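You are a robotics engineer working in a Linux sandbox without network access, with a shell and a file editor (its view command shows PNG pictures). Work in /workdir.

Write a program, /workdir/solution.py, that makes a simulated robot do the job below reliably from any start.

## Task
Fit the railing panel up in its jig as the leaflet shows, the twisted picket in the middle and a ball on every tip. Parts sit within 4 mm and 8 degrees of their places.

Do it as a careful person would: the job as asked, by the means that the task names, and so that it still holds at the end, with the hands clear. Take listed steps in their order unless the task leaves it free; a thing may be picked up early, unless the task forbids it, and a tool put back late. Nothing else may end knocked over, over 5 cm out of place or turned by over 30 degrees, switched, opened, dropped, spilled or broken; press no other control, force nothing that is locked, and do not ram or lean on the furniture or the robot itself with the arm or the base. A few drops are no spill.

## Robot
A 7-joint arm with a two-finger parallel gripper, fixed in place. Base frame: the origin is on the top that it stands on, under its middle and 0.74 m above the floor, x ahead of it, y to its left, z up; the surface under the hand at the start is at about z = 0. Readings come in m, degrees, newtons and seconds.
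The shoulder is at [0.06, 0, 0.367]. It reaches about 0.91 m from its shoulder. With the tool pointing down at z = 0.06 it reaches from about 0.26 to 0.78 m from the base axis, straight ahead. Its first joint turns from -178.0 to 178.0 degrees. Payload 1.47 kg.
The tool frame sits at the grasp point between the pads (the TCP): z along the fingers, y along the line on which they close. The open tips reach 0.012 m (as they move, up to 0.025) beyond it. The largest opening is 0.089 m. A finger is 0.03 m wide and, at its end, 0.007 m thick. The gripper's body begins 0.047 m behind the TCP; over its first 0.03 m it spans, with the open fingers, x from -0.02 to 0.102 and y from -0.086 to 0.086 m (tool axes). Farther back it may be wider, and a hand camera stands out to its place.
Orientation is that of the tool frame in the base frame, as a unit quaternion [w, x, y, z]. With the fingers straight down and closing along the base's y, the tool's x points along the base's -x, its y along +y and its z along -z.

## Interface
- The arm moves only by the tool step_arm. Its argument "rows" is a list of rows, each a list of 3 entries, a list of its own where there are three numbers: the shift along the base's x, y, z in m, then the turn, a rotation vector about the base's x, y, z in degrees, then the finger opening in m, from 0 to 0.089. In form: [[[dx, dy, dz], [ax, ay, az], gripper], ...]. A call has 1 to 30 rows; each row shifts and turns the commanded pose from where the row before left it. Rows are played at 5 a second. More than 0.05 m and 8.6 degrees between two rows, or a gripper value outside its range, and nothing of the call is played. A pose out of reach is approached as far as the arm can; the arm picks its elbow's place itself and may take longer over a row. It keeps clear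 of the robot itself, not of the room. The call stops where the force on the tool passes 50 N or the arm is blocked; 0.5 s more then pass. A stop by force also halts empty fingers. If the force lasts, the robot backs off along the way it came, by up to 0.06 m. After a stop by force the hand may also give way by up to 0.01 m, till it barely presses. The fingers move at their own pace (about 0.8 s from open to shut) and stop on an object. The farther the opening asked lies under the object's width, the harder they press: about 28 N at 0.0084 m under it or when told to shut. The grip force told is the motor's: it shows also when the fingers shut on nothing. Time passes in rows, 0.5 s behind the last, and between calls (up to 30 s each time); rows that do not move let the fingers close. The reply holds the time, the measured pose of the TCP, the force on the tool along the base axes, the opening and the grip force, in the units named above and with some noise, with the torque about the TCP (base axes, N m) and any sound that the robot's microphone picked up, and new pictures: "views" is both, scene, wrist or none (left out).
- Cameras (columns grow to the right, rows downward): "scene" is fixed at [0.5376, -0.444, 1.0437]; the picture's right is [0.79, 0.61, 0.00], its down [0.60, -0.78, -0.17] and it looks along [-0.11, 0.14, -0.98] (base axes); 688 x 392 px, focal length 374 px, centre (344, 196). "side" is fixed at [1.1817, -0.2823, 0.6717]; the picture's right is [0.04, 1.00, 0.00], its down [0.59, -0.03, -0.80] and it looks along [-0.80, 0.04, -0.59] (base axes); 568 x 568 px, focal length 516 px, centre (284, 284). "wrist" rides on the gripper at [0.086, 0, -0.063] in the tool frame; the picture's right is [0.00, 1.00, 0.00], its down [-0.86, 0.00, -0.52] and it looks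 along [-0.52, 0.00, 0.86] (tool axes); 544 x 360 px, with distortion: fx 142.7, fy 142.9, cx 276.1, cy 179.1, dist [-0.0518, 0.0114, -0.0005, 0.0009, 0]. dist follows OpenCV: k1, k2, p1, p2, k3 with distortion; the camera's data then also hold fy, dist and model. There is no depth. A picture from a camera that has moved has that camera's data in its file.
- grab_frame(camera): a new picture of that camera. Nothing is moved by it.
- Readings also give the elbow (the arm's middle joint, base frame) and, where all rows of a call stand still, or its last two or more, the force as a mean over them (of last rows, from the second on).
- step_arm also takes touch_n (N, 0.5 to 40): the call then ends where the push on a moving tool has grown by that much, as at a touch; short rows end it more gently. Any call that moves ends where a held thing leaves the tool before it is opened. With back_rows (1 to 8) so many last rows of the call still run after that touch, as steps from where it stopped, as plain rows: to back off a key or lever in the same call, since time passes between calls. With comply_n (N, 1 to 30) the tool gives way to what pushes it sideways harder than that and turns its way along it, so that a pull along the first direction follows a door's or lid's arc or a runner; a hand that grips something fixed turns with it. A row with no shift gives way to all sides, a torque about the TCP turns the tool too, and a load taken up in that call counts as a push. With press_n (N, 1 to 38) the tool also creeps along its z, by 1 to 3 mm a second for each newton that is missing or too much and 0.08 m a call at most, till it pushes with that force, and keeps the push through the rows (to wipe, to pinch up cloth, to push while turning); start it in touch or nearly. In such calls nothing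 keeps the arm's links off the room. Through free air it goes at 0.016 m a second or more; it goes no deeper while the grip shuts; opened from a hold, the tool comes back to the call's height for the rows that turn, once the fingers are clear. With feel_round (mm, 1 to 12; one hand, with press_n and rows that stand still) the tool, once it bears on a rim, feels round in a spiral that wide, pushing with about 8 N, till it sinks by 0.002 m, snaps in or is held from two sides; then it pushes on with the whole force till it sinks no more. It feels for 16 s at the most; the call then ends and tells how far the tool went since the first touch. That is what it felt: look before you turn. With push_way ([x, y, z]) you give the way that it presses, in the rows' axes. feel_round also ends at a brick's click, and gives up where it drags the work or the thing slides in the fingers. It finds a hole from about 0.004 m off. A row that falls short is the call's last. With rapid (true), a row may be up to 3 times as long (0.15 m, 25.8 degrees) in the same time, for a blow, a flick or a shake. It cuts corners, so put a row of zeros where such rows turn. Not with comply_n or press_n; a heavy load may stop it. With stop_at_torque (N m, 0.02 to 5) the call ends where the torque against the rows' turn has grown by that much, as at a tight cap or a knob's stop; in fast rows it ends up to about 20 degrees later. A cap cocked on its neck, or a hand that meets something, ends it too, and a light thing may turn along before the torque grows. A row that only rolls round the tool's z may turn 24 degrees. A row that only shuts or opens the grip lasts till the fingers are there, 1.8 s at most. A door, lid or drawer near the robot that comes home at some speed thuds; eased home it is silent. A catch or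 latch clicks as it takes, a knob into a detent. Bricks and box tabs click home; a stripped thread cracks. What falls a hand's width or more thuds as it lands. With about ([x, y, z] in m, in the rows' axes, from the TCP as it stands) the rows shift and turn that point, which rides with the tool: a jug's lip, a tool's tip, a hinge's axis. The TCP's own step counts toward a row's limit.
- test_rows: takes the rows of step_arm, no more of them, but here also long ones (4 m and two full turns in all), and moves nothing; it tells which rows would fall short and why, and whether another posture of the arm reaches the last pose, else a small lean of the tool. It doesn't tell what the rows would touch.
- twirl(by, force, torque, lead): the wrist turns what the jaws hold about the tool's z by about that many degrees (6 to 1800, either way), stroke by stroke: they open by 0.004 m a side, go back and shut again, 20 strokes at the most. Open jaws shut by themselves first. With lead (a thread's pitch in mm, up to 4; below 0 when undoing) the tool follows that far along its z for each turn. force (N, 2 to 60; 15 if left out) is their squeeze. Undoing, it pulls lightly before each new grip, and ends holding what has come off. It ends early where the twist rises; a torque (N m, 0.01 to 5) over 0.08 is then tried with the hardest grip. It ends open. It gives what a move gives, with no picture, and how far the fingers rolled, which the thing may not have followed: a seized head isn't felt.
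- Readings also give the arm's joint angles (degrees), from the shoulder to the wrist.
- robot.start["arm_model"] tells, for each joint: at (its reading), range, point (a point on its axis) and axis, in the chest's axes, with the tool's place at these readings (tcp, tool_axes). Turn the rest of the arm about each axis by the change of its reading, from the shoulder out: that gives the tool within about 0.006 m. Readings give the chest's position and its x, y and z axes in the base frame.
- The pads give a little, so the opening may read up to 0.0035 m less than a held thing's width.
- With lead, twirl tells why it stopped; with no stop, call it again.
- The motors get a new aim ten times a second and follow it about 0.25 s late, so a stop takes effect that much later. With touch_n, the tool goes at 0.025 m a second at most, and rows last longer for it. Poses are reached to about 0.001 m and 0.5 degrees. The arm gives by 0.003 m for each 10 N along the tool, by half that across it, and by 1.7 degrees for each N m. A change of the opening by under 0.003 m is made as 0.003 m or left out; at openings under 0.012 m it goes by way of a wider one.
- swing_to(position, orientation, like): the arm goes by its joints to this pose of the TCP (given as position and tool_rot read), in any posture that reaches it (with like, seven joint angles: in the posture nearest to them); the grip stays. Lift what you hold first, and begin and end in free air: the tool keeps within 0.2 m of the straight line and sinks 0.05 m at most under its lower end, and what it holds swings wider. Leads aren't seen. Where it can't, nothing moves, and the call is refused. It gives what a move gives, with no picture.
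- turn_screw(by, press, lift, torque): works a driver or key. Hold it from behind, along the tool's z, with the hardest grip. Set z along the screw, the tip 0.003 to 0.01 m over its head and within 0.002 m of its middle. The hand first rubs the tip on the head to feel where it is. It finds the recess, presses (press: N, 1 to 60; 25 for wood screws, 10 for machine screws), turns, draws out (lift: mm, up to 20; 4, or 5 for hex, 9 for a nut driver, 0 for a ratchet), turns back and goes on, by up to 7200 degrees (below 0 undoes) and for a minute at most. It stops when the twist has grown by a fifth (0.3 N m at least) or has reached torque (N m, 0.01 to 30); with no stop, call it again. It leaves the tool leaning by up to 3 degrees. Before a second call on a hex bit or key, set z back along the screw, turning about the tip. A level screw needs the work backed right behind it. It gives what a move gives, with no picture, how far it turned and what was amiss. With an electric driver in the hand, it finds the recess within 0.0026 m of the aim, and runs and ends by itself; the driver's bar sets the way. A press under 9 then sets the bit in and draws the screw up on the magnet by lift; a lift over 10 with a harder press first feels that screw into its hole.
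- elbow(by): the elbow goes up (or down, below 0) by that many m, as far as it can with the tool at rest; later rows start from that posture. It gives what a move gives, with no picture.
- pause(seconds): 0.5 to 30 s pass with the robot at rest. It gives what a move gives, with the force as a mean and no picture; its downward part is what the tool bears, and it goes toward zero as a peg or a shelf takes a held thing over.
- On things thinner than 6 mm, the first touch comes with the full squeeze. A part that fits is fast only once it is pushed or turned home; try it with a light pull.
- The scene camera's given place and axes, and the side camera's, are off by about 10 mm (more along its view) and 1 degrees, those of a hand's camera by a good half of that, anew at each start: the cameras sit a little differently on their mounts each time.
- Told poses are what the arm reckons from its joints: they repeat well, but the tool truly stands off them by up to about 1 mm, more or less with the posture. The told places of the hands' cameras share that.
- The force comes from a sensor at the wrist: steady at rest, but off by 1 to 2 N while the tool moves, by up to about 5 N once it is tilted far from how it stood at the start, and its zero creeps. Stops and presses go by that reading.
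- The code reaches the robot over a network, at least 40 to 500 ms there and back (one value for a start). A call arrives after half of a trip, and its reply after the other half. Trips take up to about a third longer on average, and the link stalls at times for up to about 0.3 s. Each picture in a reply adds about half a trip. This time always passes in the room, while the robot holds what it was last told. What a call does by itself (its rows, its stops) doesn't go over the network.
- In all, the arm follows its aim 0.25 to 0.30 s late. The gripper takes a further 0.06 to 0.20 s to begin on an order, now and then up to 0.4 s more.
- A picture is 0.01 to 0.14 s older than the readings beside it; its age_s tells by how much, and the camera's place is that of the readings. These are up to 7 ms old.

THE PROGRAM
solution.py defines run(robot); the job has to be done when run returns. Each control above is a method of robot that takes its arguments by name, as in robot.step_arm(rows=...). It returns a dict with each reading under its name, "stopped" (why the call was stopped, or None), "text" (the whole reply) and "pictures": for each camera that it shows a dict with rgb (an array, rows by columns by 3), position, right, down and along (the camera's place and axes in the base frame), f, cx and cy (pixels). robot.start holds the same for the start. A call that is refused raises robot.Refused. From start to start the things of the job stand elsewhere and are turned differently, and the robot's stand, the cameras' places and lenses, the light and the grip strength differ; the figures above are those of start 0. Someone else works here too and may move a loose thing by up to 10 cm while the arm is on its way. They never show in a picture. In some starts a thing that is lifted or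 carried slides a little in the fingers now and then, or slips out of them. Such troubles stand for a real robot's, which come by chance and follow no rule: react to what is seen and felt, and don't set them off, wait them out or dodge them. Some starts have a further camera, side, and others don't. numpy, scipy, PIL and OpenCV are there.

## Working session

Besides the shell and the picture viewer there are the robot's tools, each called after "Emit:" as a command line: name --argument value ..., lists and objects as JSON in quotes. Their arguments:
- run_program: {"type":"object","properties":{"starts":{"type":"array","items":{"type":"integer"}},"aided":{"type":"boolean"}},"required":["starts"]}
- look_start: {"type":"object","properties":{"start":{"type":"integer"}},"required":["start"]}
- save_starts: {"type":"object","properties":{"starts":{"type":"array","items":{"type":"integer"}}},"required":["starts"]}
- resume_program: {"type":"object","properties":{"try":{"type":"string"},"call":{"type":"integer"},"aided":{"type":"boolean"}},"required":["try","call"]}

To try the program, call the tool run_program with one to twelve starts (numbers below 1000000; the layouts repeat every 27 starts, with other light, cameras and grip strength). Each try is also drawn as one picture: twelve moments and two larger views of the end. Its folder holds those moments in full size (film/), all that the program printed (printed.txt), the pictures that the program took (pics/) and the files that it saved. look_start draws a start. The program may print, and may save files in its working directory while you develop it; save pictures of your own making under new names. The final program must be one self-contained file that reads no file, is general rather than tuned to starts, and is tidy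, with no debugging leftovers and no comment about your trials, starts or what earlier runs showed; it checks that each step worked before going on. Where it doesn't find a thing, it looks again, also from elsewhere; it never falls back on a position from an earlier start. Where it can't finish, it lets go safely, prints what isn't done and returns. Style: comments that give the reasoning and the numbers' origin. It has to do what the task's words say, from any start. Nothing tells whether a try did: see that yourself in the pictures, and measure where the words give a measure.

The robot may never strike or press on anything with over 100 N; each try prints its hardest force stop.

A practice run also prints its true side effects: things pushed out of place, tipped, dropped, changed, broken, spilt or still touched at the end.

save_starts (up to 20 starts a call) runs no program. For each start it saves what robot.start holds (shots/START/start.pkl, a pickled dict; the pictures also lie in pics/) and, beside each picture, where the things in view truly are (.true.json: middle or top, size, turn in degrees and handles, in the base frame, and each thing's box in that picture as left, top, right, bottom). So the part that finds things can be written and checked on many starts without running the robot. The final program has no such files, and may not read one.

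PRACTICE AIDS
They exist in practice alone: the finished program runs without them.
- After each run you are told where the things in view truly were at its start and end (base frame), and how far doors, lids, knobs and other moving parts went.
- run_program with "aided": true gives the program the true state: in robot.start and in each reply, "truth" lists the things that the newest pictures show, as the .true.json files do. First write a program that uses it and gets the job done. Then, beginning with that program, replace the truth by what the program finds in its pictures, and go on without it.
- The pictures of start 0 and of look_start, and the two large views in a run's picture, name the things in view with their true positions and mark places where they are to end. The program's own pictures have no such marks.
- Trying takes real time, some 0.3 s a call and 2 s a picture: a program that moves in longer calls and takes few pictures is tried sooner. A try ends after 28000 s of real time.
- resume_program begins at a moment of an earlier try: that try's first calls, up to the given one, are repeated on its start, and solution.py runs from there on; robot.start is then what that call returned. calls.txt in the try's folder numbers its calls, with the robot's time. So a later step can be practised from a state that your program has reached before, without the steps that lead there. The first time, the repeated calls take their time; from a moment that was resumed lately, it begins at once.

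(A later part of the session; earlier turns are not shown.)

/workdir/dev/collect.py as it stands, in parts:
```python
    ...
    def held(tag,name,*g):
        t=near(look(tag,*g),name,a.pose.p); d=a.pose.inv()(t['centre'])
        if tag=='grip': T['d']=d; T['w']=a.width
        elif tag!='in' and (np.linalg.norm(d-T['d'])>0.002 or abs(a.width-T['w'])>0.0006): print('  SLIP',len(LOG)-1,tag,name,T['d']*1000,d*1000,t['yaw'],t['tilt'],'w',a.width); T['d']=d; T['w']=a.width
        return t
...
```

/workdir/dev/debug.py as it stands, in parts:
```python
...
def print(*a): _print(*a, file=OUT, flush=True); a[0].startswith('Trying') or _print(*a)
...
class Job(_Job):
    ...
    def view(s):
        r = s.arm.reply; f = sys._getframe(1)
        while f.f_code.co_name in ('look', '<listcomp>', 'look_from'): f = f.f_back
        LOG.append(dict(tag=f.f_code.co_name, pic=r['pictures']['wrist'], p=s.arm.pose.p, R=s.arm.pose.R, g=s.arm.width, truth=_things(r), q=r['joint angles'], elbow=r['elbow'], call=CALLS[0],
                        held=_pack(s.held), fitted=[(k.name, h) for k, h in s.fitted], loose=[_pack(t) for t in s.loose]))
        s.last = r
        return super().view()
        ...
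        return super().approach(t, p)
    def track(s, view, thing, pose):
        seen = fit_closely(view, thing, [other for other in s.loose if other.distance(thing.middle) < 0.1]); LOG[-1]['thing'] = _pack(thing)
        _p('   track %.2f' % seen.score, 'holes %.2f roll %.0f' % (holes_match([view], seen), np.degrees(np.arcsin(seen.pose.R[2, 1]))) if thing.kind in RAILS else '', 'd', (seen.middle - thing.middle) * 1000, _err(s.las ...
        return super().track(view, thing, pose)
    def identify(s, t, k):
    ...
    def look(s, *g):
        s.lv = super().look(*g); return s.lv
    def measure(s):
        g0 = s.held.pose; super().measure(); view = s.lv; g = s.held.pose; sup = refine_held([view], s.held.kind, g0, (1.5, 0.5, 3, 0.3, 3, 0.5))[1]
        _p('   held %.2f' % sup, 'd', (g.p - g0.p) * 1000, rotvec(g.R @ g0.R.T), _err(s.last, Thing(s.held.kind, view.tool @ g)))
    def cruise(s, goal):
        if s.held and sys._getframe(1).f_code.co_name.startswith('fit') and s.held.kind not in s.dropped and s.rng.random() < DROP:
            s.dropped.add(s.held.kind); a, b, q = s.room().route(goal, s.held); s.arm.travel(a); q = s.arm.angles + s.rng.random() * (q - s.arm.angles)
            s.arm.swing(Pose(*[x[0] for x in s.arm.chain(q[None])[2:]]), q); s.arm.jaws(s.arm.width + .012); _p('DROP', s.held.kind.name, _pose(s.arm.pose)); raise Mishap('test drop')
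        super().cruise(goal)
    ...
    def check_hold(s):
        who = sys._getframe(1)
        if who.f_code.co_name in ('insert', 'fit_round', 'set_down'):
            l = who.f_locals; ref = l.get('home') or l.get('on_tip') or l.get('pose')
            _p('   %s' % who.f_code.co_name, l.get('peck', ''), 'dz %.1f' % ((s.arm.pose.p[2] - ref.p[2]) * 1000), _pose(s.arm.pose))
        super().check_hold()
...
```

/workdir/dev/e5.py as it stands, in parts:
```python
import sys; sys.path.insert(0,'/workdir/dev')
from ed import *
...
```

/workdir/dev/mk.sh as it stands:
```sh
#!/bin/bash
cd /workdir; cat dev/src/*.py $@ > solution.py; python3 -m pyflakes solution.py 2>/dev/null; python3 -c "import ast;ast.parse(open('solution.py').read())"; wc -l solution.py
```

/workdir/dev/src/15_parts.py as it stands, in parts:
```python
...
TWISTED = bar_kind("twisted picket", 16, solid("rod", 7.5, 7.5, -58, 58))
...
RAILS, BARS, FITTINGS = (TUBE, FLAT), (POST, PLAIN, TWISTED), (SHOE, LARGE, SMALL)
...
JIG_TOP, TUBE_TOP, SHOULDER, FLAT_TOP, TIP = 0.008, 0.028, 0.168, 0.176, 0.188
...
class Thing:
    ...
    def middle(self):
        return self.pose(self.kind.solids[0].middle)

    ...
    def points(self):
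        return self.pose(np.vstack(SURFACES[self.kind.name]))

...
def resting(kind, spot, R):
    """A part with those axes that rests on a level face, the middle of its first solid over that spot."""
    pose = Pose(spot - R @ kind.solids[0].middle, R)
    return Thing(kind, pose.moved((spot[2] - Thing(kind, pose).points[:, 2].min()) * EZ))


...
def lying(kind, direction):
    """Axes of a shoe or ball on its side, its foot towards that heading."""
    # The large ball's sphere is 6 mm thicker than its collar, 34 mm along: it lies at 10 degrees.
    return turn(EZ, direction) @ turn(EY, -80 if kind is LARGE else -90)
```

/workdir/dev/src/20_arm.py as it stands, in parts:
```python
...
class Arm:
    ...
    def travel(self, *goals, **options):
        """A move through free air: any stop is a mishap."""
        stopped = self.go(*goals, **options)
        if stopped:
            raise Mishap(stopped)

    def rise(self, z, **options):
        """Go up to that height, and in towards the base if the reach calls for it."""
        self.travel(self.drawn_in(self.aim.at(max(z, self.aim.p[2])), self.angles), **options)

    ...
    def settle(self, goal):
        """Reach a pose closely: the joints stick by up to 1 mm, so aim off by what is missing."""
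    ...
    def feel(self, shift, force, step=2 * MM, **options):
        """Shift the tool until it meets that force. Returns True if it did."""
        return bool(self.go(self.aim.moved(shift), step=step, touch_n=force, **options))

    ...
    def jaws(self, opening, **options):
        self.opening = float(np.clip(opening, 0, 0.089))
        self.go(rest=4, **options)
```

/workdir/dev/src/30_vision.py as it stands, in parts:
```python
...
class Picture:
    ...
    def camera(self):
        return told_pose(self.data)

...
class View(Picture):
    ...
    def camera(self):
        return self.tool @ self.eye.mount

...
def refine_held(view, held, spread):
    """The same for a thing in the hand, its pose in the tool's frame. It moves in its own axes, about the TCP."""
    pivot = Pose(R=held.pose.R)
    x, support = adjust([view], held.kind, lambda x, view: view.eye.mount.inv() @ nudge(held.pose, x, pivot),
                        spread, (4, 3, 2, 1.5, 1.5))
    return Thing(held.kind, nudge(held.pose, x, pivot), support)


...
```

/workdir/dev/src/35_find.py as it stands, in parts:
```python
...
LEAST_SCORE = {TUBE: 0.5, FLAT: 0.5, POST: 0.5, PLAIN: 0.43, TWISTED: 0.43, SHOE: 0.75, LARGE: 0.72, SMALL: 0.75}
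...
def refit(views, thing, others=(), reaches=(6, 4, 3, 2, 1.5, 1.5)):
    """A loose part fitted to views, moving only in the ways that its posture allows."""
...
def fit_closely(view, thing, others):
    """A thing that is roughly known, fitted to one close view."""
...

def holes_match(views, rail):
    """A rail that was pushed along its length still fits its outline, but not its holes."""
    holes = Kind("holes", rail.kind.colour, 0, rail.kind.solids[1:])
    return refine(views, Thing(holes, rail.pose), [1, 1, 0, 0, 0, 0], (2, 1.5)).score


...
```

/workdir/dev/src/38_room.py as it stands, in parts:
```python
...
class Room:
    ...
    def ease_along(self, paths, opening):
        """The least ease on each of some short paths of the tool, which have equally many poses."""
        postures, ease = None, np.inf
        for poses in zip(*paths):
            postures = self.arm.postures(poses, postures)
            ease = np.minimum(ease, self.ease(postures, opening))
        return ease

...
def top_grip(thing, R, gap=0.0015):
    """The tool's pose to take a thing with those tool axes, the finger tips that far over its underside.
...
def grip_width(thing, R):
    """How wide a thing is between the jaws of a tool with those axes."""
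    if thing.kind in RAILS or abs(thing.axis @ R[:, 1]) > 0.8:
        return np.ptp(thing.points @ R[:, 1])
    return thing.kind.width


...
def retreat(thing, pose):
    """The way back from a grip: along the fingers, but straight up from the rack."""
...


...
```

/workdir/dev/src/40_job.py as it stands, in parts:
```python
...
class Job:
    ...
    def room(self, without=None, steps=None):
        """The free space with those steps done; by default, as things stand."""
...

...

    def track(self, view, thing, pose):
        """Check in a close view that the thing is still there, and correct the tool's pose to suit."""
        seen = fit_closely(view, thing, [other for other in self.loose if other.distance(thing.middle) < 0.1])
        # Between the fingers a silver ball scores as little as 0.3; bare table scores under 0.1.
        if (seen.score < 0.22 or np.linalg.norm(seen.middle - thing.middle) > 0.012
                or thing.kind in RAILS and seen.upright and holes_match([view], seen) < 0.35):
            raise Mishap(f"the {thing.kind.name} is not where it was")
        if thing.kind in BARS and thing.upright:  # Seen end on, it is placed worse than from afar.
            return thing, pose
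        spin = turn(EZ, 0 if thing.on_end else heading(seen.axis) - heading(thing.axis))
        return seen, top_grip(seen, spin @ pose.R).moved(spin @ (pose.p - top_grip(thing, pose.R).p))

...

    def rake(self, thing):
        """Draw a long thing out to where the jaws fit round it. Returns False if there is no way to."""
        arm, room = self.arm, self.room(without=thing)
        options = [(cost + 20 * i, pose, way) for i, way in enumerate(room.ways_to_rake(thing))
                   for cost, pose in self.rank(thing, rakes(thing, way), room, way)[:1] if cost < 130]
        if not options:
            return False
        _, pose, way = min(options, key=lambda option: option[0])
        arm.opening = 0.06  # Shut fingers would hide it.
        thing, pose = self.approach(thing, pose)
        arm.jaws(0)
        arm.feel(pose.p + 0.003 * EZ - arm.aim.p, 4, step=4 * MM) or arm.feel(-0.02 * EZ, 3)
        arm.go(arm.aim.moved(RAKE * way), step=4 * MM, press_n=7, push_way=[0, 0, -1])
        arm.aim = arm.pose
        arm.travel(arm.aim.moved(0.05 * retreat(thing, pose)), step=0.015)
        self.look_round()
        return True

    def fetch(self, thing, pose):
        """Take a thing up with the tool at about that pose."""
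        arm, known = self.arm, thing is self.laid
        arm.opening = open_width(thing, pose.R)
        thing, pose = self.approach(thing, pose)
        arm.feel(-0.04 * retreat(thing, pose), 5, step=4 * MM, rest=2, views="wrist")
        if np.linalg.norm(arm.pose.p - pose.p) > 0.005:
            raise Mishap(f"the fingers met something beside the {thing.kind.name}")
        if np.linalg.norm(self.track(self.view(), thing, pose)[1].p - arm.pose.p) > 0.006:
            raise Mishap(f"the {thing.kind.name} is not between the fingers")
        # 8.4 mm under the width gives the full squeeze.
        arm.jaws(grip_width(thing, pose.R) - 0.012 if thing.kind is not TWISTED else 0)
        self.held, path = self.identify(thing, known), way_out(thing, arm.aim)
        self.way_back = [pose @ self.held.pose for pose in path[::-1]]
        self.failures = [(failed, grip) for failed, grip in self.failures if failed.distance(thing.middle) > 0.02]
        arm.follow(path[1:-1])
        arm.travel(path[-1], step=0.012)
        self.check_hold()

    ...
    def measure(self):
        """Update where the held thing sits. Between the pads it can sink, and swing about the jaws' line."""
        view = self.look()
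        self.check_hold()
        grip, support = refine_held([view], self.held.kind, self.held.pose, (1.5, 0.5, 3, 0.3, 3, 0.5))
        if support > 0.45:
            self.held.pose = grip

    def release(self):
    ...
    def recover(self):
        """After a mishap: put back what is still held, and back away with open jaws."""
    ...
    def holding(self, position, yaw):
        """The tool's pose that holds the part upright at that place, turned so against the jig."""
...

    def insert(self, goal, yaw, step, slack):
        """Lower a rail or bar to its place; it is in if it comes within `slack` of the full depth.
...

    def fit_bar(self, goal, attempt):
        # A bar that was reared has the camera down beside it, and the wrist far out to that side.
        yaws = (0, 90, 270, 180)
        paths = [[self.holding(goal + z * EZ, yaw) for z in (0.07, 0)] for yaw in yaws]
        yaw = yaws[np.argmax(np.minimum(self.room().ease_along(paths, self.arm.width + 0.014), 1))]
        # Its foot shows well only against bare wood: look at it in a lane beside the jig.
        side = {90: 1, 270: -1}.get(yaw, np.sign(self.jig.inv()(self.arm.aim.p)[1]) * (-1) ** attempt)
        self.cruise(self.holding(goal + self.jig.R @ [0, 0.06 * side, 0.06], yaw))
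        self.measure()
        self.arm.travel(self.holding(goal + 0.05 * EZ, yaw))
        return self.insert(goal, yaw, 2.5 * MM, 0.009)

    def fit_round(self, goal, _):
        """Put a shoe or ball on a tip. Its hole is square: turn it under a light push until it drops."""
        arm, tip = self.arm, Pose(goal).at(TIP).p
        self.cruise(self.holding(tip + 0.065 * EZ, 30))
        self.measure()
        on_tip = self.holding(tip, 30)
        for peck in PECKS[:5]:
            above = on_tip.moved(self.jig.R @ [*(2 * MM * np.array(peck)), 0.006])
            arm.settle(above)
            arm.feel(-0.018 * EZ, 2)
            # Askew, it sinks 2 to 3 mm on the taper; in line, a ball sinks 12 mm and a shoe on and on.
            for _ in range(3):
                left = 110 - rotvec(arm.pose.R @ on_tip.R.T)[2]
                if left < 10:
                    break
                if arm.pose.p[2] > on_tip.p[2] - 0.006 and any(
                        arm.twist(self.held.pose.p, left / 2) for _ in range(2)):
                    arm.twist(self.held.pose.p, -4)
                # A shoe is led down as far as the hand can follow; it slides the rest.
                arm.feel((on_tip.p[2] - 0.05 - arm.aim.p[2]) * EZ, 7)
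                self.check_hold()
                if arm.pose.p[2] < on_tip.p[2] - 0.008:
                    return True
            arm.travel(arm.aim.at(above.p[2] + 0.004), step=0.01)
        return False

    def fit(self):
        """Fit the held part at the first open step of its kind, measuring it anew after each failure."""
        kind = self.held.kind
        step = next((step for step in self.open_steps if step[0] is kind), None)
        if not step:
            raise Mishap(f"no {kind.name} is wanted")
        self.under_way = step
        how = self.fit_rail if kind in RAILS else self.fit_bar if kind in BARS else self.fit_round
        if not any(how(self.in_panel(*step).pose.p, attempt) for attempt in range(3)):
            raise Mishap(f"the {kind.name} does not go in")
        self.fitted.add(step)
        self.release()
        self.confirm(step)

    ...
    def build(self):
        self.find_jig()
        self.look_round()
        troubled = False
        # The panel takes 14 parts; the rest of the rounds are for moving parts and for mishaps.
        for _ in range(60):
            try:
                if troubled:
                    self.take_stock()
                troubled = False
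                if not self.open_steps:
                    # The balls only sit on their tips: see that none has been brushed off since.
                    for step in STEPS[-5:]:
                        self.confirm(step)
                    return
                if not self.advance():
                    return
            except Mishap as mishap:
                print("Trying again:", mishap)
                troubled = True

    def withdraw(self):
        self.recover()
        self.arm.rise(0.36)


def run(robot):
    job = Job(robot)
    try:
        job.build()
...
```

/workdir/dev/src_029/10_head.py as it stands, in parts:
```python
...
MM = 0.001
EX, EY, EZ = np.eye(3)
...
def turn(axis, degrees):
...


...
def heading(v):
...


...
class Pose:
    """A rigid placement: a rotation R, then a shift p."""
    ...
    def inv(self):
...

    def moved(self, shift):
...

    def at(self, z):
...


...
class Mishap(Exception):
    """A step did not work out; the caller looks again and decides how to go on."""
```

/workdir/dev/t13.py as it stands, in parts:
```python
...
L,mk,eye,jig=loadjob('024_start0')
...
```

```bash
cd /workdir; cat > /tmp/e1.py <<'EOF'
import sys; sys.path.insert(0,'/workdir/dev'); from ed import *
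sub(H,'''    """A step did not work out; the caller looks again and decides how to go on."""
''','''    """A step did not work out; the caller looks again and decides how to go on."""


class Misjudged(Mishap):
    """A closer look has changed the plan. Nothing has been touched."""
''')
sub(F,'''def holes_match(views, rail):''','''def other_posture(view, thing, others):
    """The best fit, on the same sight line, of a shoe or ball that has fallen if it seemed to stand, or the reverse."""
    ray, foot = thing.middle - view.camera.p, Pose(thing.middle).at(thing.points[:, 2].min()).p
    axes = [lying(thing.kind, direction) for direction in range(0, 360, 45)] if thing.upright else [np.eye(3)]
    rises = [resting(thing.kind, foot, R).middle[2] - thing.middle[2] for R in axes]
    guesses = [resting(thing.kind, foot + ray * [1, 1, 0] * rise / ray[2], R) for R, rise in zip(axes, rises)]
    return max((refit([view], guess, others, (4, 3, 2, 1.5, 1.5)) for guess in guesses), key=lambda seen: seen.score)


def holes_match(views, rail):''')
cut(J,'''    def track(self, view, thing, pose):''','''    def rake(self, thing):''','''    def track(self, view, thing, pose, whole=True):
        """Check in a close view that the thing is still there, and correct the tool's pose to suit."""
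        others = [other for other in self.loose if other.distance(thing.middle) < 0.1]
        seen = fit_closely(view, thing, others)
        if whole and thing.kind in FITTINGS:
            # The true posture fits better by over 0.23, and a wrong one by 0.12 at the most.
            rival = other_posture(view, seen, others)
            if rival.score > max(seen.score + 0.18, LEAST_SCORE[thing.kind]):
                self.loose.append(rival)
                self.failures.pop()
                raise Misjudged(f"the {thing.kind.name} rests otherwise than it seemed")
        # Between the fingers a silver ball scores as little as 0.3; bare table scores under 0.1.
        if (seen.score < 0.22 or np.linalg.norm(seen.middle - thing.middle) > 0.012
                or thing.kind in RAILS and seen.upright and holes_match([view], seen) < 0.35):
            raise Mishap(f"the {thing.kind.name} is not where it was")
        if thing.kind in BARS and thing.upright:  # Seen end on, it is placed worse than from afar.
            return thing, pose
        spin = turn(EZ, 0 if thing.on_end else heading(seen.axis) - heading(thing.axis))
        return seen, top_grip(seen, spin @ pose.R).moved(spin @ (pose.p - top_grip(thing, pose.R).p))

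    def approach(self, thing, pose):
        """Go to 40 mm short of a pose at a thing, looking on the way, since someone may move it."""
        self.failures.append((thing, pose))
        self.cruise(pose.moved(0.12 * retreat(thing, pose)))
        self.loose.remove(thing)
        for distance in (0.12, 0.06):
            thing, pose = self.track(self.look(pose.moved(distance * retreat(thing, pose))), thing, pose)
        self.arm.settle(pose.moved(0.04 * retreat(thing, pose)))
        return thing, pose

''')
sub(J,'''self.track(self.view(), thing, pose)[1].p''','''self.track(self.view(), thing, pose, whole=False)[1].p''')
sub(J,'''        # 8.4 mm under the width gives the full squeeze.
        arm.jaws(grip_width(thing, pose.R) - 0.012 if thing.kind is not TWISTED else 0)''','''        # 8.4 mm under the width gives the full squeeze. A bar may slide on to its thinner end.
        arm.jaws(0 if thing.kind in BARS else grip_width(thing, pose.R) - 0.012)''')
sub(J,'''        grip, support = refine_held([view], self.held.kind, self.held.pose, (1.5, 0.5, 3, 0.3, 3, 0.5))
        if support > 0.45:
            self.held.pose = grip
''','''        # A bar is seen nearly end on, which tells nothing of how far it has sunk.
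        seen = refine_held(view, self.held, (1.5, 0.5, 0.5 if self.held.kind in BARS else 3, 0.3, 3, 0.5))
        if seen.score > 0.45:
            self.held = seen
''')
cut(J,'''    def fit_bar(self, goal, attempt):''','''    def fit_round(self''','''    def fit_bar(self, goal, attempt):
        # A bar that was reared has the camera down beside it, and the wrist far out to that side.
        arm, yaws = self.arm, (0, 90, 270, 180)
        paths = [[self.holding(goal + z * EZ, yaw) for z in (0.07, 0)] for yaw in yaws]
        yaw = yaws[np.argmax(np.minimum(self.room().ease_along(paths, arm.width + 0.014), 1))]
        # Its foot shows well only against bare wood: look at it in a lane beside the jig.
        side = {90: 1, 270: -1}.get(yaw, np.sign(self.jig.inv()(arm.aim.p)[1]) * (-1) ** attempt)
        self.cruise(self.holding(goal + self.jig.R @ [0, 0.06 * side, 0.07], yaw))
        self.measure()
        # It may have sunk by up to the 45 mm that the pads overlap it: feel that on the tube, beside the hole.
        beside = self.jig.R @ [-0.014 if self.jig.inv()(goal)[0] > 0.01 else 0.014, 0, TUBE_TOP - JIG_TOP]
        on_tube = self.holding(goal + beside, yaw)
        arm.travel(on_tube.moved(0.05 * EZ))
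        touched = arm.feel(-0.06 * EZ, 3, step=2.5 * MM)
        self.check_hold()
        if not touched:
            raise Mishap("the tube rail is not under the bar")
        sunk = arm.pose.p[2] - on_tube.p[2]
        arm.travel(arm.aim.moved(0.012 * EZ), step=0.01)
        if sunk > 0.005:  # Then the picture was read wrongly, too.
            self.held.pose = self.held.pose @ Pose(-sunk * EZ)
            return False
        return self.insert(goal, yaw, 2.5 * MM, 0.009)

''')
sub(J,'for attempt in range(3)):','for attempt in range(4)):')
sub(J,'''                troubled = True

''','''                troubled = troubled or not isinstance(mishap, Misjudged)

''')
sub(J,'''    def withdraw(self):
        self.recover()
        self.arm.rise(0.36)
''','''    def withdraw(self):
        """Put back what is held, if that can be done, and take the hand clear."""
        for move in (self.recover, lambda: self.arm.rise(0.36)):
            try:
                move()
            except (Mishap, self.robot.Refused) as trouble:
                print("While withdrawing:", trouble)
''')
sub(D,'''    def track(s, view, thing, pose):''','''    def track(s, view, thing, pose, whole=True):''')
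sub(D,'return super().track(view, thing, pose)','return super().track(view, thing, pose, whole)')
sub(D,'''        g0 = s.held.pose; super().measure(); view = s.lv; g = s.held.pose; sup = refine_held([view], s.held.kind, g0, (1.5, 0.5, 3, 0.3, 3, 0.5))[1]''',
'''        h0 = s.held; g0 = h0.pose; super().measure(); view = s.lv; g = s.held.pose; sup = s.held.score if s.held is not h0 else 0''')
sub(D,"('insert', 'fit_round', 'set_down'):","('insert', 'fit_round', 'set_down', 'fit_bar'):")
sub(D,"l.get('on_tip') or","l.get('on_tip') or l.get('on_tube') or")
EOF
python3 /tmp/e1.py; sed -i 's/insert (0, 0) dz -\\?\[0-3\]\\.\\|/insert (0, 0) dz -\\?[0-3]\\.\\|fit_bar  dz -\\?[0-2]\\.\\|/' dev/show.sh; cat dev/show.sh; cat dev/opt.py; dev/mk.sh dev/opt.py dev/debug.py
```

```text
#!/bin/bash
# show.sh run : the log without routine lines
f=/workdir/runs/$1/dbg.txt
grep -v "   track 0.[6-9]\|   track 1.0\|   width\|   inplace 0.[5-9]\|   inplace 1\|   held 0.[6-9]\|insert (0, 0) dz -\?[0-3]\.\|fit_bar  dz -\?[0-2]\.\|fit_round (0, 0) dz -[6-9]\.\|fit_round (0, 0) dz -1[0-9]\|set_down  dz -\?[0-2]\." $f | grep -v "FETCH.*cost [0-9] \|FETCH.*cost [1-7][0-9] .*l[0-4][0-9]\?$\|ROUND.*kept 0 of 0; missing 0\|^Trying again: stopped in row [0-9]*: the held"| sed 's/; the commanded pose is now the measured one//; s/  */ /g' | cut -c1-${2:-170}
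DROP = 0.0
1875 solution.py
```

Emit:
run_program --starts '[0,3,10,23]' --aided true

```text
start 0: the program ran to its end; ended at 5733 s after 2493 calls; force stops 0; side effects: none; picture: runs/030_start0/film.png
truly, at the start (base frame, m): punched tube rail middle [0.419, -0.363, 0.01], turned -4.0 degrees; punched flat rail middle [0.392, -0.468, 0.013], turned -5.0 degrees; end post middle [0.17, -0.374, 0.098], turned 0.0 degrees; end post middle [0.17, -0.324, 0.098], turned 0.0 degrees; plain picket middle [0.17, -0.274, 0.094], turned 0.0 degrees; twisted picket middle [0.17, -0.224, 0.094], turned 0.0 degrees; plain picket middle [0.17, -0.174, 0.094], turned 0.0 degrees; cast picket shoe middle [0.667, -0.453, 0.012], turned -28.0 degrees; cast picket shoe middle [0.735, -0.341, 0.012], turned -26.0 degrees; large ball finial middle [0.668, -0.294, 0.026], turned 10.0 degrees; small ball finial middle [0.598, -0.151, 0.02], turned 35.0 degrees; small ball finial middle [0.684, -0.232, 0.02], turned 11.0 degrees; small ball finial middle [0.711, -0.182, 0.02], turned 14.0 degrees; large ball finial middle [0.605, -0.421, 0.026], turned 6.0 degrees
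truly, at the end (base frame, m): punched tube rail middle [0.43, -0.264, 0.018], turned 0.0 degrees; punched flat rail middle [0.392, -0.468, 0.013], turned -5.0 degrees; end post middle [0.3, -0.264, 0.098], turned 0.0 degrees; end post middle [0.56, -0.264, 0.098], turned 0.0 degrees; plain picket middle [0.495, -0.264, 0.098], turned 0.0 degrees; twisted picket middle [0.43, -0.264, 0.098], turned 0.0 degrees; plain picket middle [0.365, -0.264, 0.098], turned 0.0 degrees; cast picket shoe middle [0.365, -0.404, 0.014], turned 91.0 degrees; cast picket shoe middle [0.495, -0.264, 0.04], turned -90.0 degrees; large ball finial middle [0.668, -0.294, 0.026], turned 10.0 degrees; small ball finial middle [0.598, -0.151, 0.02], turned 35.0 degrees; small ball finial middle [0.684, -0.232, 0.02], turned 11.0 degrees; small ball finial middle [0.711, -0.182, 0.02], turned 14.0 degrees; large ball finial middle [0.605, -0.421, 0.026], turned 6.0 degrees
Not fitted: shoe, flat rail, large ball, large ball, small ball, small ball, small ball

start 3: the program ran to its end; ended at 1670 s after 841 calls; force stops 0; side effects: none; picture: runs/030_start3/film.png
truly, at the start (base frame, m): punched tube rail middle [0.386, -0.377, 0.01], turned -3.0 degrees; punched flat rail middle [0.346, -0.471, 0.011], turned -4.0 degrees; end post middle [0.17, -0.374, 0.098], turned 0.0 degrees; end post middle [0.17, -0.324, 0.098], turned 0.0 degrees; plain picket middle [0.17, -0.274, 0.094], turned 0.0 degrees; twisted picket middle [0.17, -0.224, 0.094], turned 0.0 degrees; plain picket middle [0.17, -0.174, 0.094], turned 0.0 degrees; cast picket shoe middle [0.572, -0.409, 0.012], turned 3.0 degrees; cast picket shoe middle [0.631, -0.461, 0.012], turned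 8.0 degrees; large ball finial middle [0.674, -0.305, 0.026], turned 9.0 degrees; small ball finial middle [0.563, -0.114, 0.02], turned -14.0 degrees; small ball finial middle [0.752, -0.193, 0.02], turned 7.0 degrees; small ball finial middle [0.616, -0.169, 0.02], turned -17.0 degrees; large ball finial middle [0.747, -0.302, 0.026], turned 0.0 degrees
truly, at the end (base frame, m): punched tube rail middle [0.43, -0.264, 0.018], turned 0.0 degrees; punched flat rail middle [0.43, -0.264, 0.172], turned 0.0 degrees; end post middle [0.3, -0.265, 0.098], turned 3.0 degrees; end post middle [0.56, -0.264, 0.098], turned 2.0 degrees; plain picket middle [0.365, -0.264, 0.098], turned 2.0 degrees; twisted picket middle [0.43, -0.264, 0.098], turned 3.0 degrees; plain picket middle [0.495, -0.264, 0.098], turned 2.0 degrees; cast picket shoe middle [0.495, -0.264, 0.04], turned -87.0 degrees; cast picket shoe middle [0.365, -0.264, 0.04], turned -89.0 degrees; large ball finial middle [0.56, -0.264, 0.202], turned -88.0 degrees; small ball finial middle [0.43, -0.264, 0.196], turned -178.0 degrees; small ball finial middle [0.495, -0.265, 0.196], turned -88.0 degrees; small ball finial middle [0.365, -0.265, 0.196], turned -88.0 degrees; large ball finial middle [0.3, -0.265, 0.202], turned 92.0 degrees
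The panel is fitted up.

start 10: the program ran to its end; ended at 868 s after 466 calls; force stops 0; side effects: none; picture: runs/030_start10/film.png
truly, at the start (base frame, m): punched tube rail middle [0.427, -0.347, 0.01], turned -4.0 degrees; punched flat rail middle [0.472, -0.422, 0.016], turned -4.0 degrees; end post middle [0.17, -0.374, 0.098], turned 0.0 degrees; end post middle [0.17, -0.324, 0.098], turned 0.0 degrees; plain picket middle [0.17, -0.274, 0.094], turned 0.0 degrees; twisted picket middle [0.17, -0.224, 0.094], turned 0.0 degrees; plain picket middle [0.17, -0.174, 0.094], turned 0.0 degrees; cast picket shoe middle [0.673, -0.384, 0.012], turned 0.0 degrees; cast picket shoe middle [0.742, -0.401, 0.012], turned -34.0 degrees; large ball finial middle [0.678, -0.294, 0.026], turned 1.0 degrees; small ball finial middle [0.655, -0.213, 0.02], turned 0.0 degrees; small ball finial middle [0.752, -0.178, 0.02], turned -19.0 degrees; small ball finial middle [0.679, -0.137, 0.02], turned 0.0 degrees; large ball finial middle [0.761, -0.315, 0.026], turned -19.0 degrees; leaflet middle [0.421, -0.033, 0.133], turned 13.0 degrees
truly, at the end (base frame, m): punched tube rail middle [0.429, -0.264, 0.018], turned 0.0 degrees; punched flat rail middle [0.429, -0.264, 0.172], turned 0.0 degrees; end post middle [0.299, -0.264, 0.098], turned 3.0 degrees; end post middle [0.559, -0.264, 0.098], turned 3.0 degrees; plain picket middle [0.494, -0.264, 0.098], turned 3.0 degrees; twisted picket middle [0.429, -0.264, 0.098], turned 2.0 degrees; plain picket middle [0.364, -0.264, 0.098], turned 3.0 degrees; cast picket shoe middle [0.364, -0.264, 0.04], turned -89.0 degrees; cast picket shoe middle [0.494, -0.264, 0.04], turned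 -89.0 degrees; large ball finial middle [0.56, -0.264, 0.202], turned -89.0 degrees; small ball finial middle [0.365, -0.264, 0.196], turned -89.0 degrees; small ball finial middle [0.495, -0.265, 0.196], turned -88.0 degrees; small ball finial middle [0.43, -0.265, 0.196], turned -88.0 degrees; large ball finial middle [0.299, -0.264, 0.202], turned -89.0 degrees; leaflet middle [0.42, -0.032, 0.133], turned 13.0 degrees
The panel is fitted up.

start 23: the program ran to its end; ended at 1036 s after 500 calls; force stops 0; side effects: none; picture: runs/030_start23/film.png
truly, at the start (base frame, m): punched tube rail middle [0.466, -0.34, 0.01], turned 2.0 degrees; punched flat rail middle [0.518, -0.423, 0.016], turned 2.0 degrees; end post middle [0.17, -0.374, 0.098], turned 0.0 degrees; end post middle [0.17, -0.324, 0.098], turned 0.0 degrees; plain picket middle [0.17, -0.274, 0.094], turned 0.0 degrees; twisted picket middle [0.17, -0.224, 0.094], turned 0.0 degrees; plain picket middle [0.17, -0.174, 0.094], turned 0.0 degrees; cast picket shoe middle [0.655, -0.365, 0.012], turned -1.0 degrees; cast picket shoe middle [0.771, -0.364, 0.012], turned 12.0 degrees; large ball finial middle [0.671, -0.311, 0.026], turned -15.0 degrees; small ball finial middle [0.636, -0.201, 0.02], turned -28.0 degrees; small ball finial middle [0.723, -0.224, 0.02], turned 25.0 degrees; small ball finial middle [0.829, -0.211, 0.012], turned 61.0 degrees; large ball finial middle [0.78, -0.294, 0.026], turned -22.0 degrees
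truly, at the end (base frame, m): punched tube rail middle [0.43, -0.264, 0.018], turned 0.0 degrees; punched flat rail middle [0.43, -0.264, 0.172], turned 0.0 degrees; end post middle [0.3, -0.264, 0.098], turned 3.0 degrees; end post middle [0.56, -0.264, 0.098], turned 3.0 degrees; plain picket middle [0.495, -0.264, 0.098], turned 2.0 degrees; twisted picket middle [0.43, -0.264, 0.098], turned 3.0 degrees; plain picket middle [0.365, -0.264, 0.098], turned 2.0 degrees; cast picket shoe middle [0.365, -0.264, 0.04], turned 3.0 degrees; cast picket shoe middle [0.495, -0.264, 0.04], turned -89.0 degrees; large ball finial middle [0.561, -0.264, 0.202], turned -87.0 degrees; small ball finial middle [0.43, -0.264, 0.196], turned -88.0 degrees; small ball finial middle [0.496, -0.264, 0.196], turned -88.0 degrees; small ball finial middle [0.365, -0.264, 0.196], turned 2.0 degrees; large ball finial middle [0.301, -0.264, 0.202], turned -89.0 degrees
The panel is fitted up.
```

```bash
cd /workdir; for s in 10 23 3; do echo == $s; dev/show.sh 030_start$s | uniq | head -70; done
```

```text
== 10
[c14 v5] jig [ 428.6 -264.1 -0.1] 0.08 mount [ 5.7 3.6 -10. ]
[c72 v21] LAID 0s large[ 569 -164 34] 1.00
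[c77 v23] track 0.09 d [ 1. -2.4 -0. ] err[-26.1 -63.4 -1.1] tilt 0
Trying again: the shoe is not where it was
[c97 v31] ROUND 2s kept 12 of 12; missing 0; shoe[ 766 -340 5] 1.00
[c113 v34] TEXT step_arm the wrist leant on something, up to 5 N
[c115 v34] LAID 0s shoe[ 509 -164 5] 1.00
[c189 v50] track 0.45 d [-0.6 1.3 0.2] err[-0.9 2.5 1.8] tilt 0
[c201 v53] held 0.58 d [-0.1 -1. -0.1] [ 0.4 -0. 0.1] err[-0.2 -0.6 1.3] tilt 1
[c251 v63] held 1.00 d [-0.2 -0. -0.2] [ 0. -1. -0.] err[-0.1 0.1 -0.5] tilt 0
[c258 v63] fit_round (0, 0) dz -49.1 [ 494 -263 163] y114 l1
[c277 v68] held 1.00 d [-0.1 -0.1 -0.3] [ 0. -0.8 0. ] err[0.1 0.3 0.6] tilt 0
[c282 v68] fit_round (0, 0) dz -49.9 [ 364 -262 164] y64 l8
[c316 v77] track 0.49 d [-0.9 0.4 0.1] err[-3.3 0.4 -0. ] tilt 0
[c335 v79] NOT IN PLACE 0.36 large ball [0.7 0.2 0.1]
[c339 v80] inplace 0.47 large ball [0.3 0.2 0.2]
[c347 v83] track 0.55 d [ 0.7 0.2 -0. ] err[-0.7 -0.5 1.2] tilt 0
[c448 v101] NOT IN PLACE 0.34 large ball [0.2 0.1 0. ]
[c452 v102] inplace 0.47 large ball [-0.1 -0.1 0.2]
The panel is fitted up.
[c466 v106] END t=868 cpu=47
== 23
[c14 v5] jig [ 429.4 -264. -0.6] 0.08 mount [-1.6 -0.3 -1. ]
[c33 v13] UNSEEN plain picket [0.17, -0.174, 0.094] 0.0 0
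[c70 v21] set_down dz 4.1 [ 593 -166 40] y150 l22
[c72 v21] LAID 0s large[ 589 -164 35] 1.00
[c90 v24] LAID 0s shoe[ 569 -364 6] 1.00
[c106 v27] LAID 4s small[ 509 -144 13](z-0.00 h60) 1.00
[c123 v30] LAID 0s small[ 529 -124 30] 1.00
[c189 v44] held 1.00 d [-3.8 -0.5 -2.6] [ 0. -0.6 -0. ] err[ 1. -0.7 4.7] tilt 0
[c191 v44] fit_bar dz 4.0 [ 374 -263 190] y360 l36
[c197 v44] insert (0, 0) dz 23.6 [ 362 -264 189] y360 l35
[c201 v44] insert (1, 0) dz 3.7 [ 364 -264 169] y360 l36
[c209 v46] track 0.49 d [ 0.3 -2.6 0.1] err[-0.5 -1.2 1.8] tilt 0
[c210 v47] track 0.49 d [ 1.2 -1.4 0.1] err[0.4 0. 1.8] tilt 0
[c212 v48] track 0.47 d [ 2.3 -0.8 -0. ] err[1.5 0.6 1.7] tilt 0
[c238 v53] TEXT swing_to heard: thud
[c239 v53] STOP swing_to the held thing left the tool
Trying again: the held thing left the tool
[c244 v54] NOT IN PLACE 0.12 plain picket [ 0.2 -2.3 -0.3]
[c248 v55] NOT IN PLACE 0.09 plain picket [ 0.4 -0.5 -0.1]
[c266 v63] ROUND 5s kept 7 of 8; missing 0; plain[ 319 -334 93] 0.92; small[ 522 -126 30] 0.93
[c302 v72] held 1.00 d [-0.4 0.4 -0.2] [-0. -2.1 -0. ] err[0.4 0.3 0.8] tilt 0
[c307 v72] fit_round (0, 0) dz -49.9 [ 496 -264 162] y53 l2
[c333 v77] fit_round (0, 0) dz -50.2 [ 365 -264 162] y111 l0
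[c334 v77] TEXT step_arm heard: thud
[c338 v78] NOT IN PLACE 0.50 shoe [ 0. -1.4 -0.2]
[c368 v87] track 0.53 d [-0.6 1.3 0.1] err[-2. 0.3 0.8] tilt 0
[c393 v92] track 0.58 d [0.8 0.1 0. ] err[-0.3 -0.5 2.2] tilt 0
The panel is fitted up.
[c500 v114] END t=1036 cpu=55
== 3
[c14 v5] jig [ 429.8 -264.7 0.1] 0.19 mount [ 7.4 -1. -7.4]
[c70 v21] LAID 0s large[ 530 -165 34] 1.00
[c130 v34] TEXT swing_to heard: thud, thud
[c130 v34] STOP swing_to the held thing left the tool
Trying again: the held thing left the tool
[c135 v35] NOT IN PLACE 0.17 plain picket [-0.6 -2.8 -0.4]
[c139 v36] NOT IN PLACE 0.23 plain picket [-1.3 -0.1 -0. ]
[c157 v44] ROUND 8s kept 10 of 10; missing 0; plain[ 460 -212 6](z0.00 h3) 0.75
[c160 v45] track 0.59 d [ 0.3 -2.6 -0. ] err[-0.1 -2.5 1.6] tilt 0
[c169 v48] held 0.50 d [ 1.5 -1.3 0.5] [0.4 2.2 0.1] err[-3.9 -1.2 29.1] tilt 1
[c171 v48] fit_bar dz 28.5 [ 443 -263 213] y360 l20
[c207 v55] FETCH t=422 plain[ 460 -212 6](z0.00 h3) 0.75 cost inf None
[c207 v55] RAKE [ 493 -218 41] y93 l35
[c239 v65] ROUND 17s kept 7 of 8; missing 1; plain[ 456 -129 6](z0.00 h174) 0.85
[c239 v65] UNSEEN large ball finial [0.533, -0.119, 0.026] -17.0 0
[c255 v68] LAID 3s plain[ 410 -165 6](z0.00 h-150) 1.00
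[c255 v68] FETCH t=534 plain[ 410 -165 6](z0.00 h-150) 1.00 cost 18 [ 484 -122 28] y30 l55
Trying again: the fingers met something beside the plain picket
[c286 v78] ROUND 17s kept 7 of 7; missing 0; plain[ 409 -164 6](z0.00 h30) 0.73; large[508 -96 19](z0.17 h138) 0.83
[c293 v81] track 0.55 d [-0.2 0.1 0. ] err[-0.6 0.3 0. ] tilt 90
[c302 v81] LAID 7s plain[ 410 -365 6](z0.00 h30) 1.00
[c352 v90] held 1.00 d [-0.2 -0.1 -0.1] [ 0. -1.2 0. ] 
[c359 v90] fit_round (0, 0) dz -50.4 [ 495 -264 162] y55 l1
[c360 v90] TEXT step_arm heard: thud
[c386 v95] fit_round (0, 0) dz -49.7 [ 367 -262 164] y49 l9
[c387 v95] TEXT step_arm heard: thud
Trying again: the fingers met something beside the flat rail
[c419 v106] ROUND 7s kept 5 of 5; missing 0; flat [ 346 -471 12](z0.78 h176) 0.63
Trying again: the fingers met something beside the flat rail
[c446 v116] ROUND 6s kept 5 of 5; missing 0; flat [ 347 -471 11](z0.78 h176) 0.70
[c446 v116] RAKE [ 361 -479 46] y176 l0
[c479 v126] ROUND 6s kept 5 of 5; missing 0; flat [ 286 -470 11](z0.84 h176) 0.55
[c479 v126] RAKE [ 299 -494 46] y176 l0
[c511 v136] ROUND 6s kept 5 of 5; missing 0; flat [ 294 -418 17] 0.90
[c545 v144] LAID 1s large[ 470 -125 18](z0.17 h30) 1.00
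[c545 v144] FETCH t=1129 large[ 470 -125 18](z0.17 h30) 1.00 cost 16 [ 469 -125 27] y30 l55
[c549 v145] track 1.12 d [-1.2 -0.4 -0.1] err[-1.4 -1.2 -0.1] tilt 79
[c550 v146] track 1.14 d [ 1.1 0.5 -0.1] err[-0.3 -0.6 -0.2] tilt 79
[c563 v147] LAID 0s large[ 490 -105 34] 1.00
[c570 v150] track 0.58 d [-0.4 0. 0.1] err[-1.1 -0.1 0.6] tilt 0
[c594 v155] track 0.53 d [-0.5 0.4 0.1] err[-1.4 -0. 0.8] tilt 0
[c620 v160] TEXT step_arm heard: thud
[c620 v160] STOP step_arm stopped in row 6: the held thing left the tool
[c625 v161] NOT IN PLACE 0.08 small ball [ 0.7 0.1 -0. ]
[c629 v162] NOT IN PLACE 0.06 small ball [1.3 0.5 0.4]
[c648 v170] ROUND 4s kept 2 of 2; missing 0; small[ 673 -167 12](z0.00 h156) 0.90
[c688 v178] LAID 0s small[ 610 -145 12](z-0.00 h120) 1.00
[c692 v178] TEXT swing_to the wrist leant on something, up to 20 N
[c692 v178] STOP swing_to the arm was blocked (hand on something outside)
Trying again: the arm was blocked (hand on something outside)
[c714 v186] ROUND 0s kept 2 of 2; missing 0; 
[c730 v189] LAID 0s small[ 610 -145 12](z0.00 h120) 1.00
[c749 v192] LAID 0s small[ 590 -125 29] 1.00
[c777 v199] track 0.06 d [-0.5 -0.1 0. ] err[-64.9 -12.9 0.9] tilt 0
Trying again: the small ball is not where it was
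The panel is fitted up.
[c841 v217] END t=1670 cpu=140
```

```bash
cd /workdir; dev/show.sh 030_start0 | uniq | head -90
```

```text
[c14 v5] jig [ 430.1 -264. -0.1] 0.18 mount [ 7.2 1.2 -4.8]
[c38 v15] track 0.20 holes 0.27 roll 37 d [ 0. 7.9 10.8] err[-56.9 -1.7 11.3] tilt 0
Trying again: the tube rail is not where it was
[c57 v23] ROUND 7s kept 13 of 13; missing 0; tube [ 476 -353 10] 0.89
[c97 v31] LAID 0s shoe[ 530 -164 5] 1.00
[c159 v45] held 1.00 d [-0.5 0.1 -0.2] [-0. 0.1 0. ] err[ 0.2 -0.1 1.1] tilt 0
[c176 v49] track 0.48 d [ 1. -0.9 0.3] err[ 1. -0.1 1.1] tilt 0
[c232 v60] held 1.00 d [-0.2 0. -0. ] [ 0. -1. 0.] err[ 0.8 -0.4 -0.1] tilt 0
[c238 v60] fit_round (0, 0) dz -50.3 [ 495 -264 163] y106 l1
[c253 v64] TEXT step_arm heard: thud
[c253 v64] STOP step_arm stopped in row 7: the held thing left the tool
[c259 v65] NOT IN PLACE 0.50 shoe [-0.2 5.7 0.8]
[c263 v66] NOT IN PLACE 0.37 shoe [ 3.5 -1.4 -0.4]
[c282 v74] ROUND 2s kept 6 of 6; missing 0; shoe[ 637 -466 17](z-1.00 h-90) 0.89
Trying again: there is no room to set the shoe down
[c303 v78] NOT IN PLACE 0.14 shoe [-0.4 -0.6 -0.1]
[c307 v79] NOT IN PLACE 0.26 shoe [ 3.5 -0.5 -0.1]
[c326 v87] ROUND 2s kept 6 of 6; missing 0; shoe[ 633 -458 15](z0.00 h-125) 0.91
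[c326 v87] FETCH t=686 shoe[ 633 -458 15](z0.00 h-125) 0.91 cost 35 [ 633 -458 27] y145 l8
[c335 v90] track 0.23 d [-1.9 0.6 -0.1] err[-9.9 6.7 -0.4] tilt 90
[c344 v90] LAID 0s shoe[ 510 -364 14](z-0.00 h-120) 1.00
Trying again: the shoe is not where it was
[c354 v92] NOT IN PLACE 0.05 shoe [0.4 0.5 0.1]
[c358 v93] NOT IN PLACE 0.26 shoe [ 2.7 -0.3 -0.1]
[c376 v101] ROUND 2s kept 6 of 6; missing 0; shoe[ 522 -370 15](z0.00 h-120) 0.85
[c392 v104] LAID 0s shoe[ 510 -364 14](z0.00 h-120) 1.00
Trying again: there is no room to set the shoe down
[c412 v108] NOT IN PLACE 0.40 shoe [0. 0.4 0.1]
[c416 v109] NOT IN PLACE 0.34 shoe [-0.5 -0.4 -0.1]
[c435 v117] ROUND 2s kept 6 of 6; missing 0; shoe[ 519 -368 15](z0.00 h-119) 0.93
[c451 v120] LAID 0s shoe[ 510 -364 14](z0.00 h-120) 1.00
Trying again: there is no room to set the shoe down
[c471 v124] NOT IN PLACE 0.44 shoe [0. 4.4 0.6]
[c475 v125] NOT IN PLACE 0.25 shoe [ 2.6 -1.1 -0.3]
[c494 v133] ROUND 2s kept 6 of 6; missing 0; shoe[ 509 -369 17](z-1.00 h-90) 0.93
[c500 v135] track 0.59 d [-0.3 -0.3 -0. ] err[-0.4 0.5 -4.3] tilt 90
[c504 v136] track 0.26 d [0.7 0.7 0. ] err[ 0.3 1.2 -4.3] tilt 90
Trying again: the jaws closed to 34 mm, which is no shoe
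[c511 v137] NOT IN PLACE 0.39 shoe [1.2 4.2 0.6]
[c515 v138] NOT IN PLACE 0.38 shoe [ 3.5 -1.1 -0.3]
[c533 v146] ROUND 2s kept 6 of 6; missing 0; shoe[ 512 -365 15](z0.00 h-120) 0.86
Trying again: there is no room to set the shoe down
[c554 v150] NOT IN PLACE 0.26 shoe [0.6 0.1 0. ]
[c558 v151] NOT IN PLACE 0.31 shoe [ 3. -0.9 -0.2]
[c577 v159] ROUND 2s kept 6 of 6; missing 0; shoe[ 495 -397 14](z0.00 h-84) 0.95
[c593 v162] LAID 0s shoe[ 490 -384 14](z-0.00 h-150) 1.00
Trying again: there is no room to set the shoe down
[c613 v166] NOT IN PLACE 0.31 shoe [ 0.7 -0.2 -0. ]
[c617 v167] NOT IN PLACE 0.35 shoe [ 2.6 -1. -0.3]
[c635 v175] ROUND 2s kept 6 of 6; missing 0; shoe[ 491 -385 14](z0.00 h-151) 0.90
Trying again: there is no room to set the shoe down
[c656 v179] NOT IN PLACE 0.34 shoe [1. 0.2 0. ]
[c660 v180] NOT IN PLACE 0.30 shoe [ 3.3 -0.7 -0.2]
[c678 v188] ROUND 2s kept 6 of 6; missing 0; shoe[ 492 -384 14](z0.00 h-152) 0.93
Trying again: there is no room to set the shoe down
[c700 v192] NOT IN PLACE 0.39 shoe [-2.2 4.1 0.6]
[c704 v193] NOT IN PLACE 0.32 shoe [2.7 2.7 0.9]
[c723 v201] ROUND 2s kept 6 of 6; missing 0; shoe[ 492 -384 14](z0.00 h-150) 0.94
Trying again: there is no room to set the shoe down
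[c744 v205] NOT IN PLACE 0.31 shoe [-0.8 4.3 0.6]
[c748 v206] NOT IN PLACE 0.34 shoe [ 4. -1.5 -0.4]
[c767 v214] ROUND 2s kept 6 of 6; missing 0; shoe[ 487 -389 7] 0.88
[c775 v217] track 0.40 d [ 0.1 -0.4 0. ] err[-0.7 -1. -0.9] tilt 101
[c780 v218] held 0.00 d [0. 0. 0.] [0. 0. 0.] err[ 1.6 0.6 -1. ] tilt 90
[c785 v218] fit_round (0, 0) dz 0.9 [ 366 -264 214] y138 l0
[c794 v218] fit_round (1, 0) dz 1.1 [ 368 -265 214] y138 l0
[c803 v218] fit_round (-1, 0) dz 0.7 [ 364 -266 214] y138 l0
[c811 v218] fit_round (0, 1) dz 1.1 [ 366 -263 214] y138 l0
[c818 v218] fit_round (0, -1) dz 0.7 [ 366 -267 214] y138 l0
[c822 v219] held 0.00 d [0. 0. 0.] [0. 0. 0.] err[ 1.4 1.1 -1.4] tilt 90
[c827 v219] fit_round (0, 0) dz 0.8 [ 366 -264 214] y138 l-0
[c833 v219] fit_round (1, 0) dz 0.7 [ 368 -265 214] y138 l0
[c839 v219] fit_round (-1, 0) dz 0.9 [ 364 -265 214] y138 l0
[c848 v219] fit_round (0, 1) dz 0.6 [ 366 -263 214] y138 l-0
[c857 v219] fit_round (0, -1) dz 0.8 [ 366 -266 214] y138 l0
[c861 v220] held 0.00 d [0. 0. 0.] [0. 0. 0.] err[ 1.6 0.7 -1.7] tilt 90
[c866 v220] fit_round (0, 0) dz 0.6 [ 365 -264 214] y138 l-0
[c872 v220] fit_round (1, 0) dz 0.4 [ 367 -264 214] y138 l0
[c878 v220] fit_round (-1, 0) dz 0.6 [ 364 -265 214] y138 l-0
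[c884 v220] fit_round (0, 1) dz 0.4 [ 365 -262 214] y138 l-0
[c890 v220] fit_round (0, -1) dz 2.9 [ 366 -266 216] y138 l0
[c894 v221] held 0.00 d [0. 0. 0.] [0. 0. 0.] err[1.7 0.7 0.1] tilt 90
[c899 v221] fit_round (0, 0) dz 3.0 [ 365 -265 216] y138 l-0
[c905 v221] fit_round (1, 0) dz 2.8 [ 367 -264 216] y138 l0
[c914 v221] fit_round (-1, 0) dz 3.0 [ 364 -264 216] y138 l-0
[c920 v221] fit_round (0, 1) dz 4.7 [ 365 -263 218] y138 l0
[c927 v221] fit_round (0, -1) dz 4.5 [ 365 -267 218] y138 l0
Trying again: the shoe does not go in
[c938 v222] NOT IN PLACE 0.23 shoe [-0.3 0.5 0.1]
[c942 v223] NOT IN PLACE 0.35 shoe [ 2.8 -0.8 -0.2]
```

```bash
cd /workdir; grep -n "" runs/030_start0/dbg.txt | sed -n '/c253 v64/,/c412 v108/p' | cut -c1-190; echo; grep -c . runs/030_start0/dbg.txt; grep "Trying" runs/030_start0/dbg.txt | sort | uniq -c
```

```text
81:[c253 v64] TEXT step_arm heard: thud
82:[c253 v64] STOP step_arm stopped in row 7: the held thing left the tool; the commanded pose is now the measured one
83:Trying again: stopped in row 7: the held thing left the tool; the commanded pose is now the measured one
84:[c259 v65]    NOT IN PLACE 0.50 shoe [-0.2  5.7  0.8]
85:[c263 v66]    NOT IN PLACE 0.37 shoe [ 3.5 -1.4 -0.4]
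86:[c282 v74] ROUND 2s kept 6 of 6; missing 0; shoe[ 637 -466  17](z-1.00 h-90) 0.89
87:[c282 v74] FETCH t=580 shoe[ 637 -466  17](z-1.00 h-90) 0.89 cost 16 [ 637 -466   27] y144 l16
88:[c287 v75]    track 0.73  d [-0.  -1.8 -0. ] err[ 1.4 -0.2 -3.3] tilt 102
89:[c288 v76]    track 0.65  d [-0.5 -0.5 -0. ] err[ 0.8 -0.7 -3.3] tilt 102
90:[c290 v77]    track 0.65  d [-0.1 -0.1 -0. ] err[ 0.7 -0.8 -3.4] tilt 102
91:[c291 v77]    width 23.1
92:Trying again: there is no room to set the shoe down
93:[c303 v78]    NOT IN PLACE 0.14 shoe [-0.4 -0.6 -0.1]
94:[c307 v79]    NOT IN PLACE 0.26 shoe [ 3.5 -0.5 -0.1]
95:[c326 v87] ROUND 2s kept 6 of 6; missing 0; shoe[ 633 -458  15](z0.00 h-125) 0.91
96:[c326 v87] FETCH t=686 shoe[ 633 -458  15](z0.00 h-125) 0.91 cost 35 [ 633 -458   27] y145 l8
97:[c332 v88]    track 0.80  d [-0.2 -0.3 -0. ] err[ 0.3  0.5 -0.3] tilt 90
98:[c333 v89]    track 0.81  d [-0.3  0.2 -0.1] err[ 0.   0.7 -0.4] tilt 90
99:[c335 v90]    track 0.23  d [-1.9  0.6 -0.1] err[-9.9  6.7 -0.4] tilt 90
100:[c336 v90]    width 22.9
101:[c342 v90]    set_down  dz 1.8 [ 509 -370   29] y150 l-0
102:[c344 v90] LAID 0s shoe[ 510 -364  14](z-0.00 h-120) 1.00
103:[c344 v90] FETCH t=719 shoe[ 510 -364  14](z-0.00 h-120) 1.00 cost 0 [ 508 -369   27] y240 l55
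104:[c348 v91]    track 0.86  d [12.1 -6.5 -0. ] err[-1.4  1.5 -0.9] tilt 90
105:Trying again: the shoe is not where it was
106:[c354 v92]    NOT IN PLACE 0.05 shoe [0.4 0.5 0.1]
107:[c358 v93]    NOT IN PLACE 0.26 shoe [ 2.7 -0.3 -0.1]
108:[c376 v101] ROUND 2s kept 6 of 6; missing 0; shoe[ 522 -370  15](z0.00 h-120) 0.85
109:[c376 v101] FETCH t=776 shoe[ 522 -370  15](z0.00 h-120) 0.85 cost 8 [ 522 -370   25] y60 l0
110:[c381 v102]    track 1.00  d [-0.2 -0.6 -0. ] err[ 0.2 -0.3 -0. ] tilt 90
111:[c382 v103]    track 1.00  d [-0.  0.  0.] err[ 0.1 -0.2 -0. ] tilt 90
112:[c384 v104]    track 0.92  d [-0.3 -0.   0.1] err[ 0.  -0.4  0.1] tilt 90
113:[c385 v104]    width 28.3
114:[c390 v104]    set_down  dz 0.9 [ 511 -364   26] y60 l0
115:[c392 v104] LAID 0s shoe[ 510 -364  14](z0.00 h-120) 1.00
116:[c392 v104] FETCH t=806 shoe[ 510 -364  14](z0.00 h-120) 1.00 cost 0 [ 508 -368   27] y240 l55
117:[c396 v105]    track 0.98  d [ 6.  -2.7 -0. ] err[ 0.1  0.9 -0.7] tilt 90
118:[c397 v106]    track 0.95  d [-0.2 -0.4  0. ] err[-0.2  0.6 -0.7] tilt 90
119:[c399 v107]    track 0.74  d [-0.2 -0.6 -0.1] err[-0.3 -0.  -0.8] tilt 90
120:[c400 v107]    width 28.3
121:Trying again: there is no room to set the shoe down
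122:[c412 v108]    NOT IN PLACE 0.40 shoe [0.  0.4 0.1]

561
      1 Trying again: stopped in row 7: the held thing left the tool; the commanded pose is now the measured one
      1 Trying again: the fingers met something beside the shoe
      1 Trying again: the jaws closed to 34 mm, which is no shoe
      1 Trying again: the jaws closed to 35 mm, which is no shoe
      2 Trying again: the shoe does not go in
      1 Trying again: the shoe is not in its place
      1 Trying again: the shoe is not where it was
      2 Trying again: the shoe rests otherwise than it seemed
      1 Trying again: the tube rail is not where it was
     34 Trying again: there is no room to set the shoe down
```

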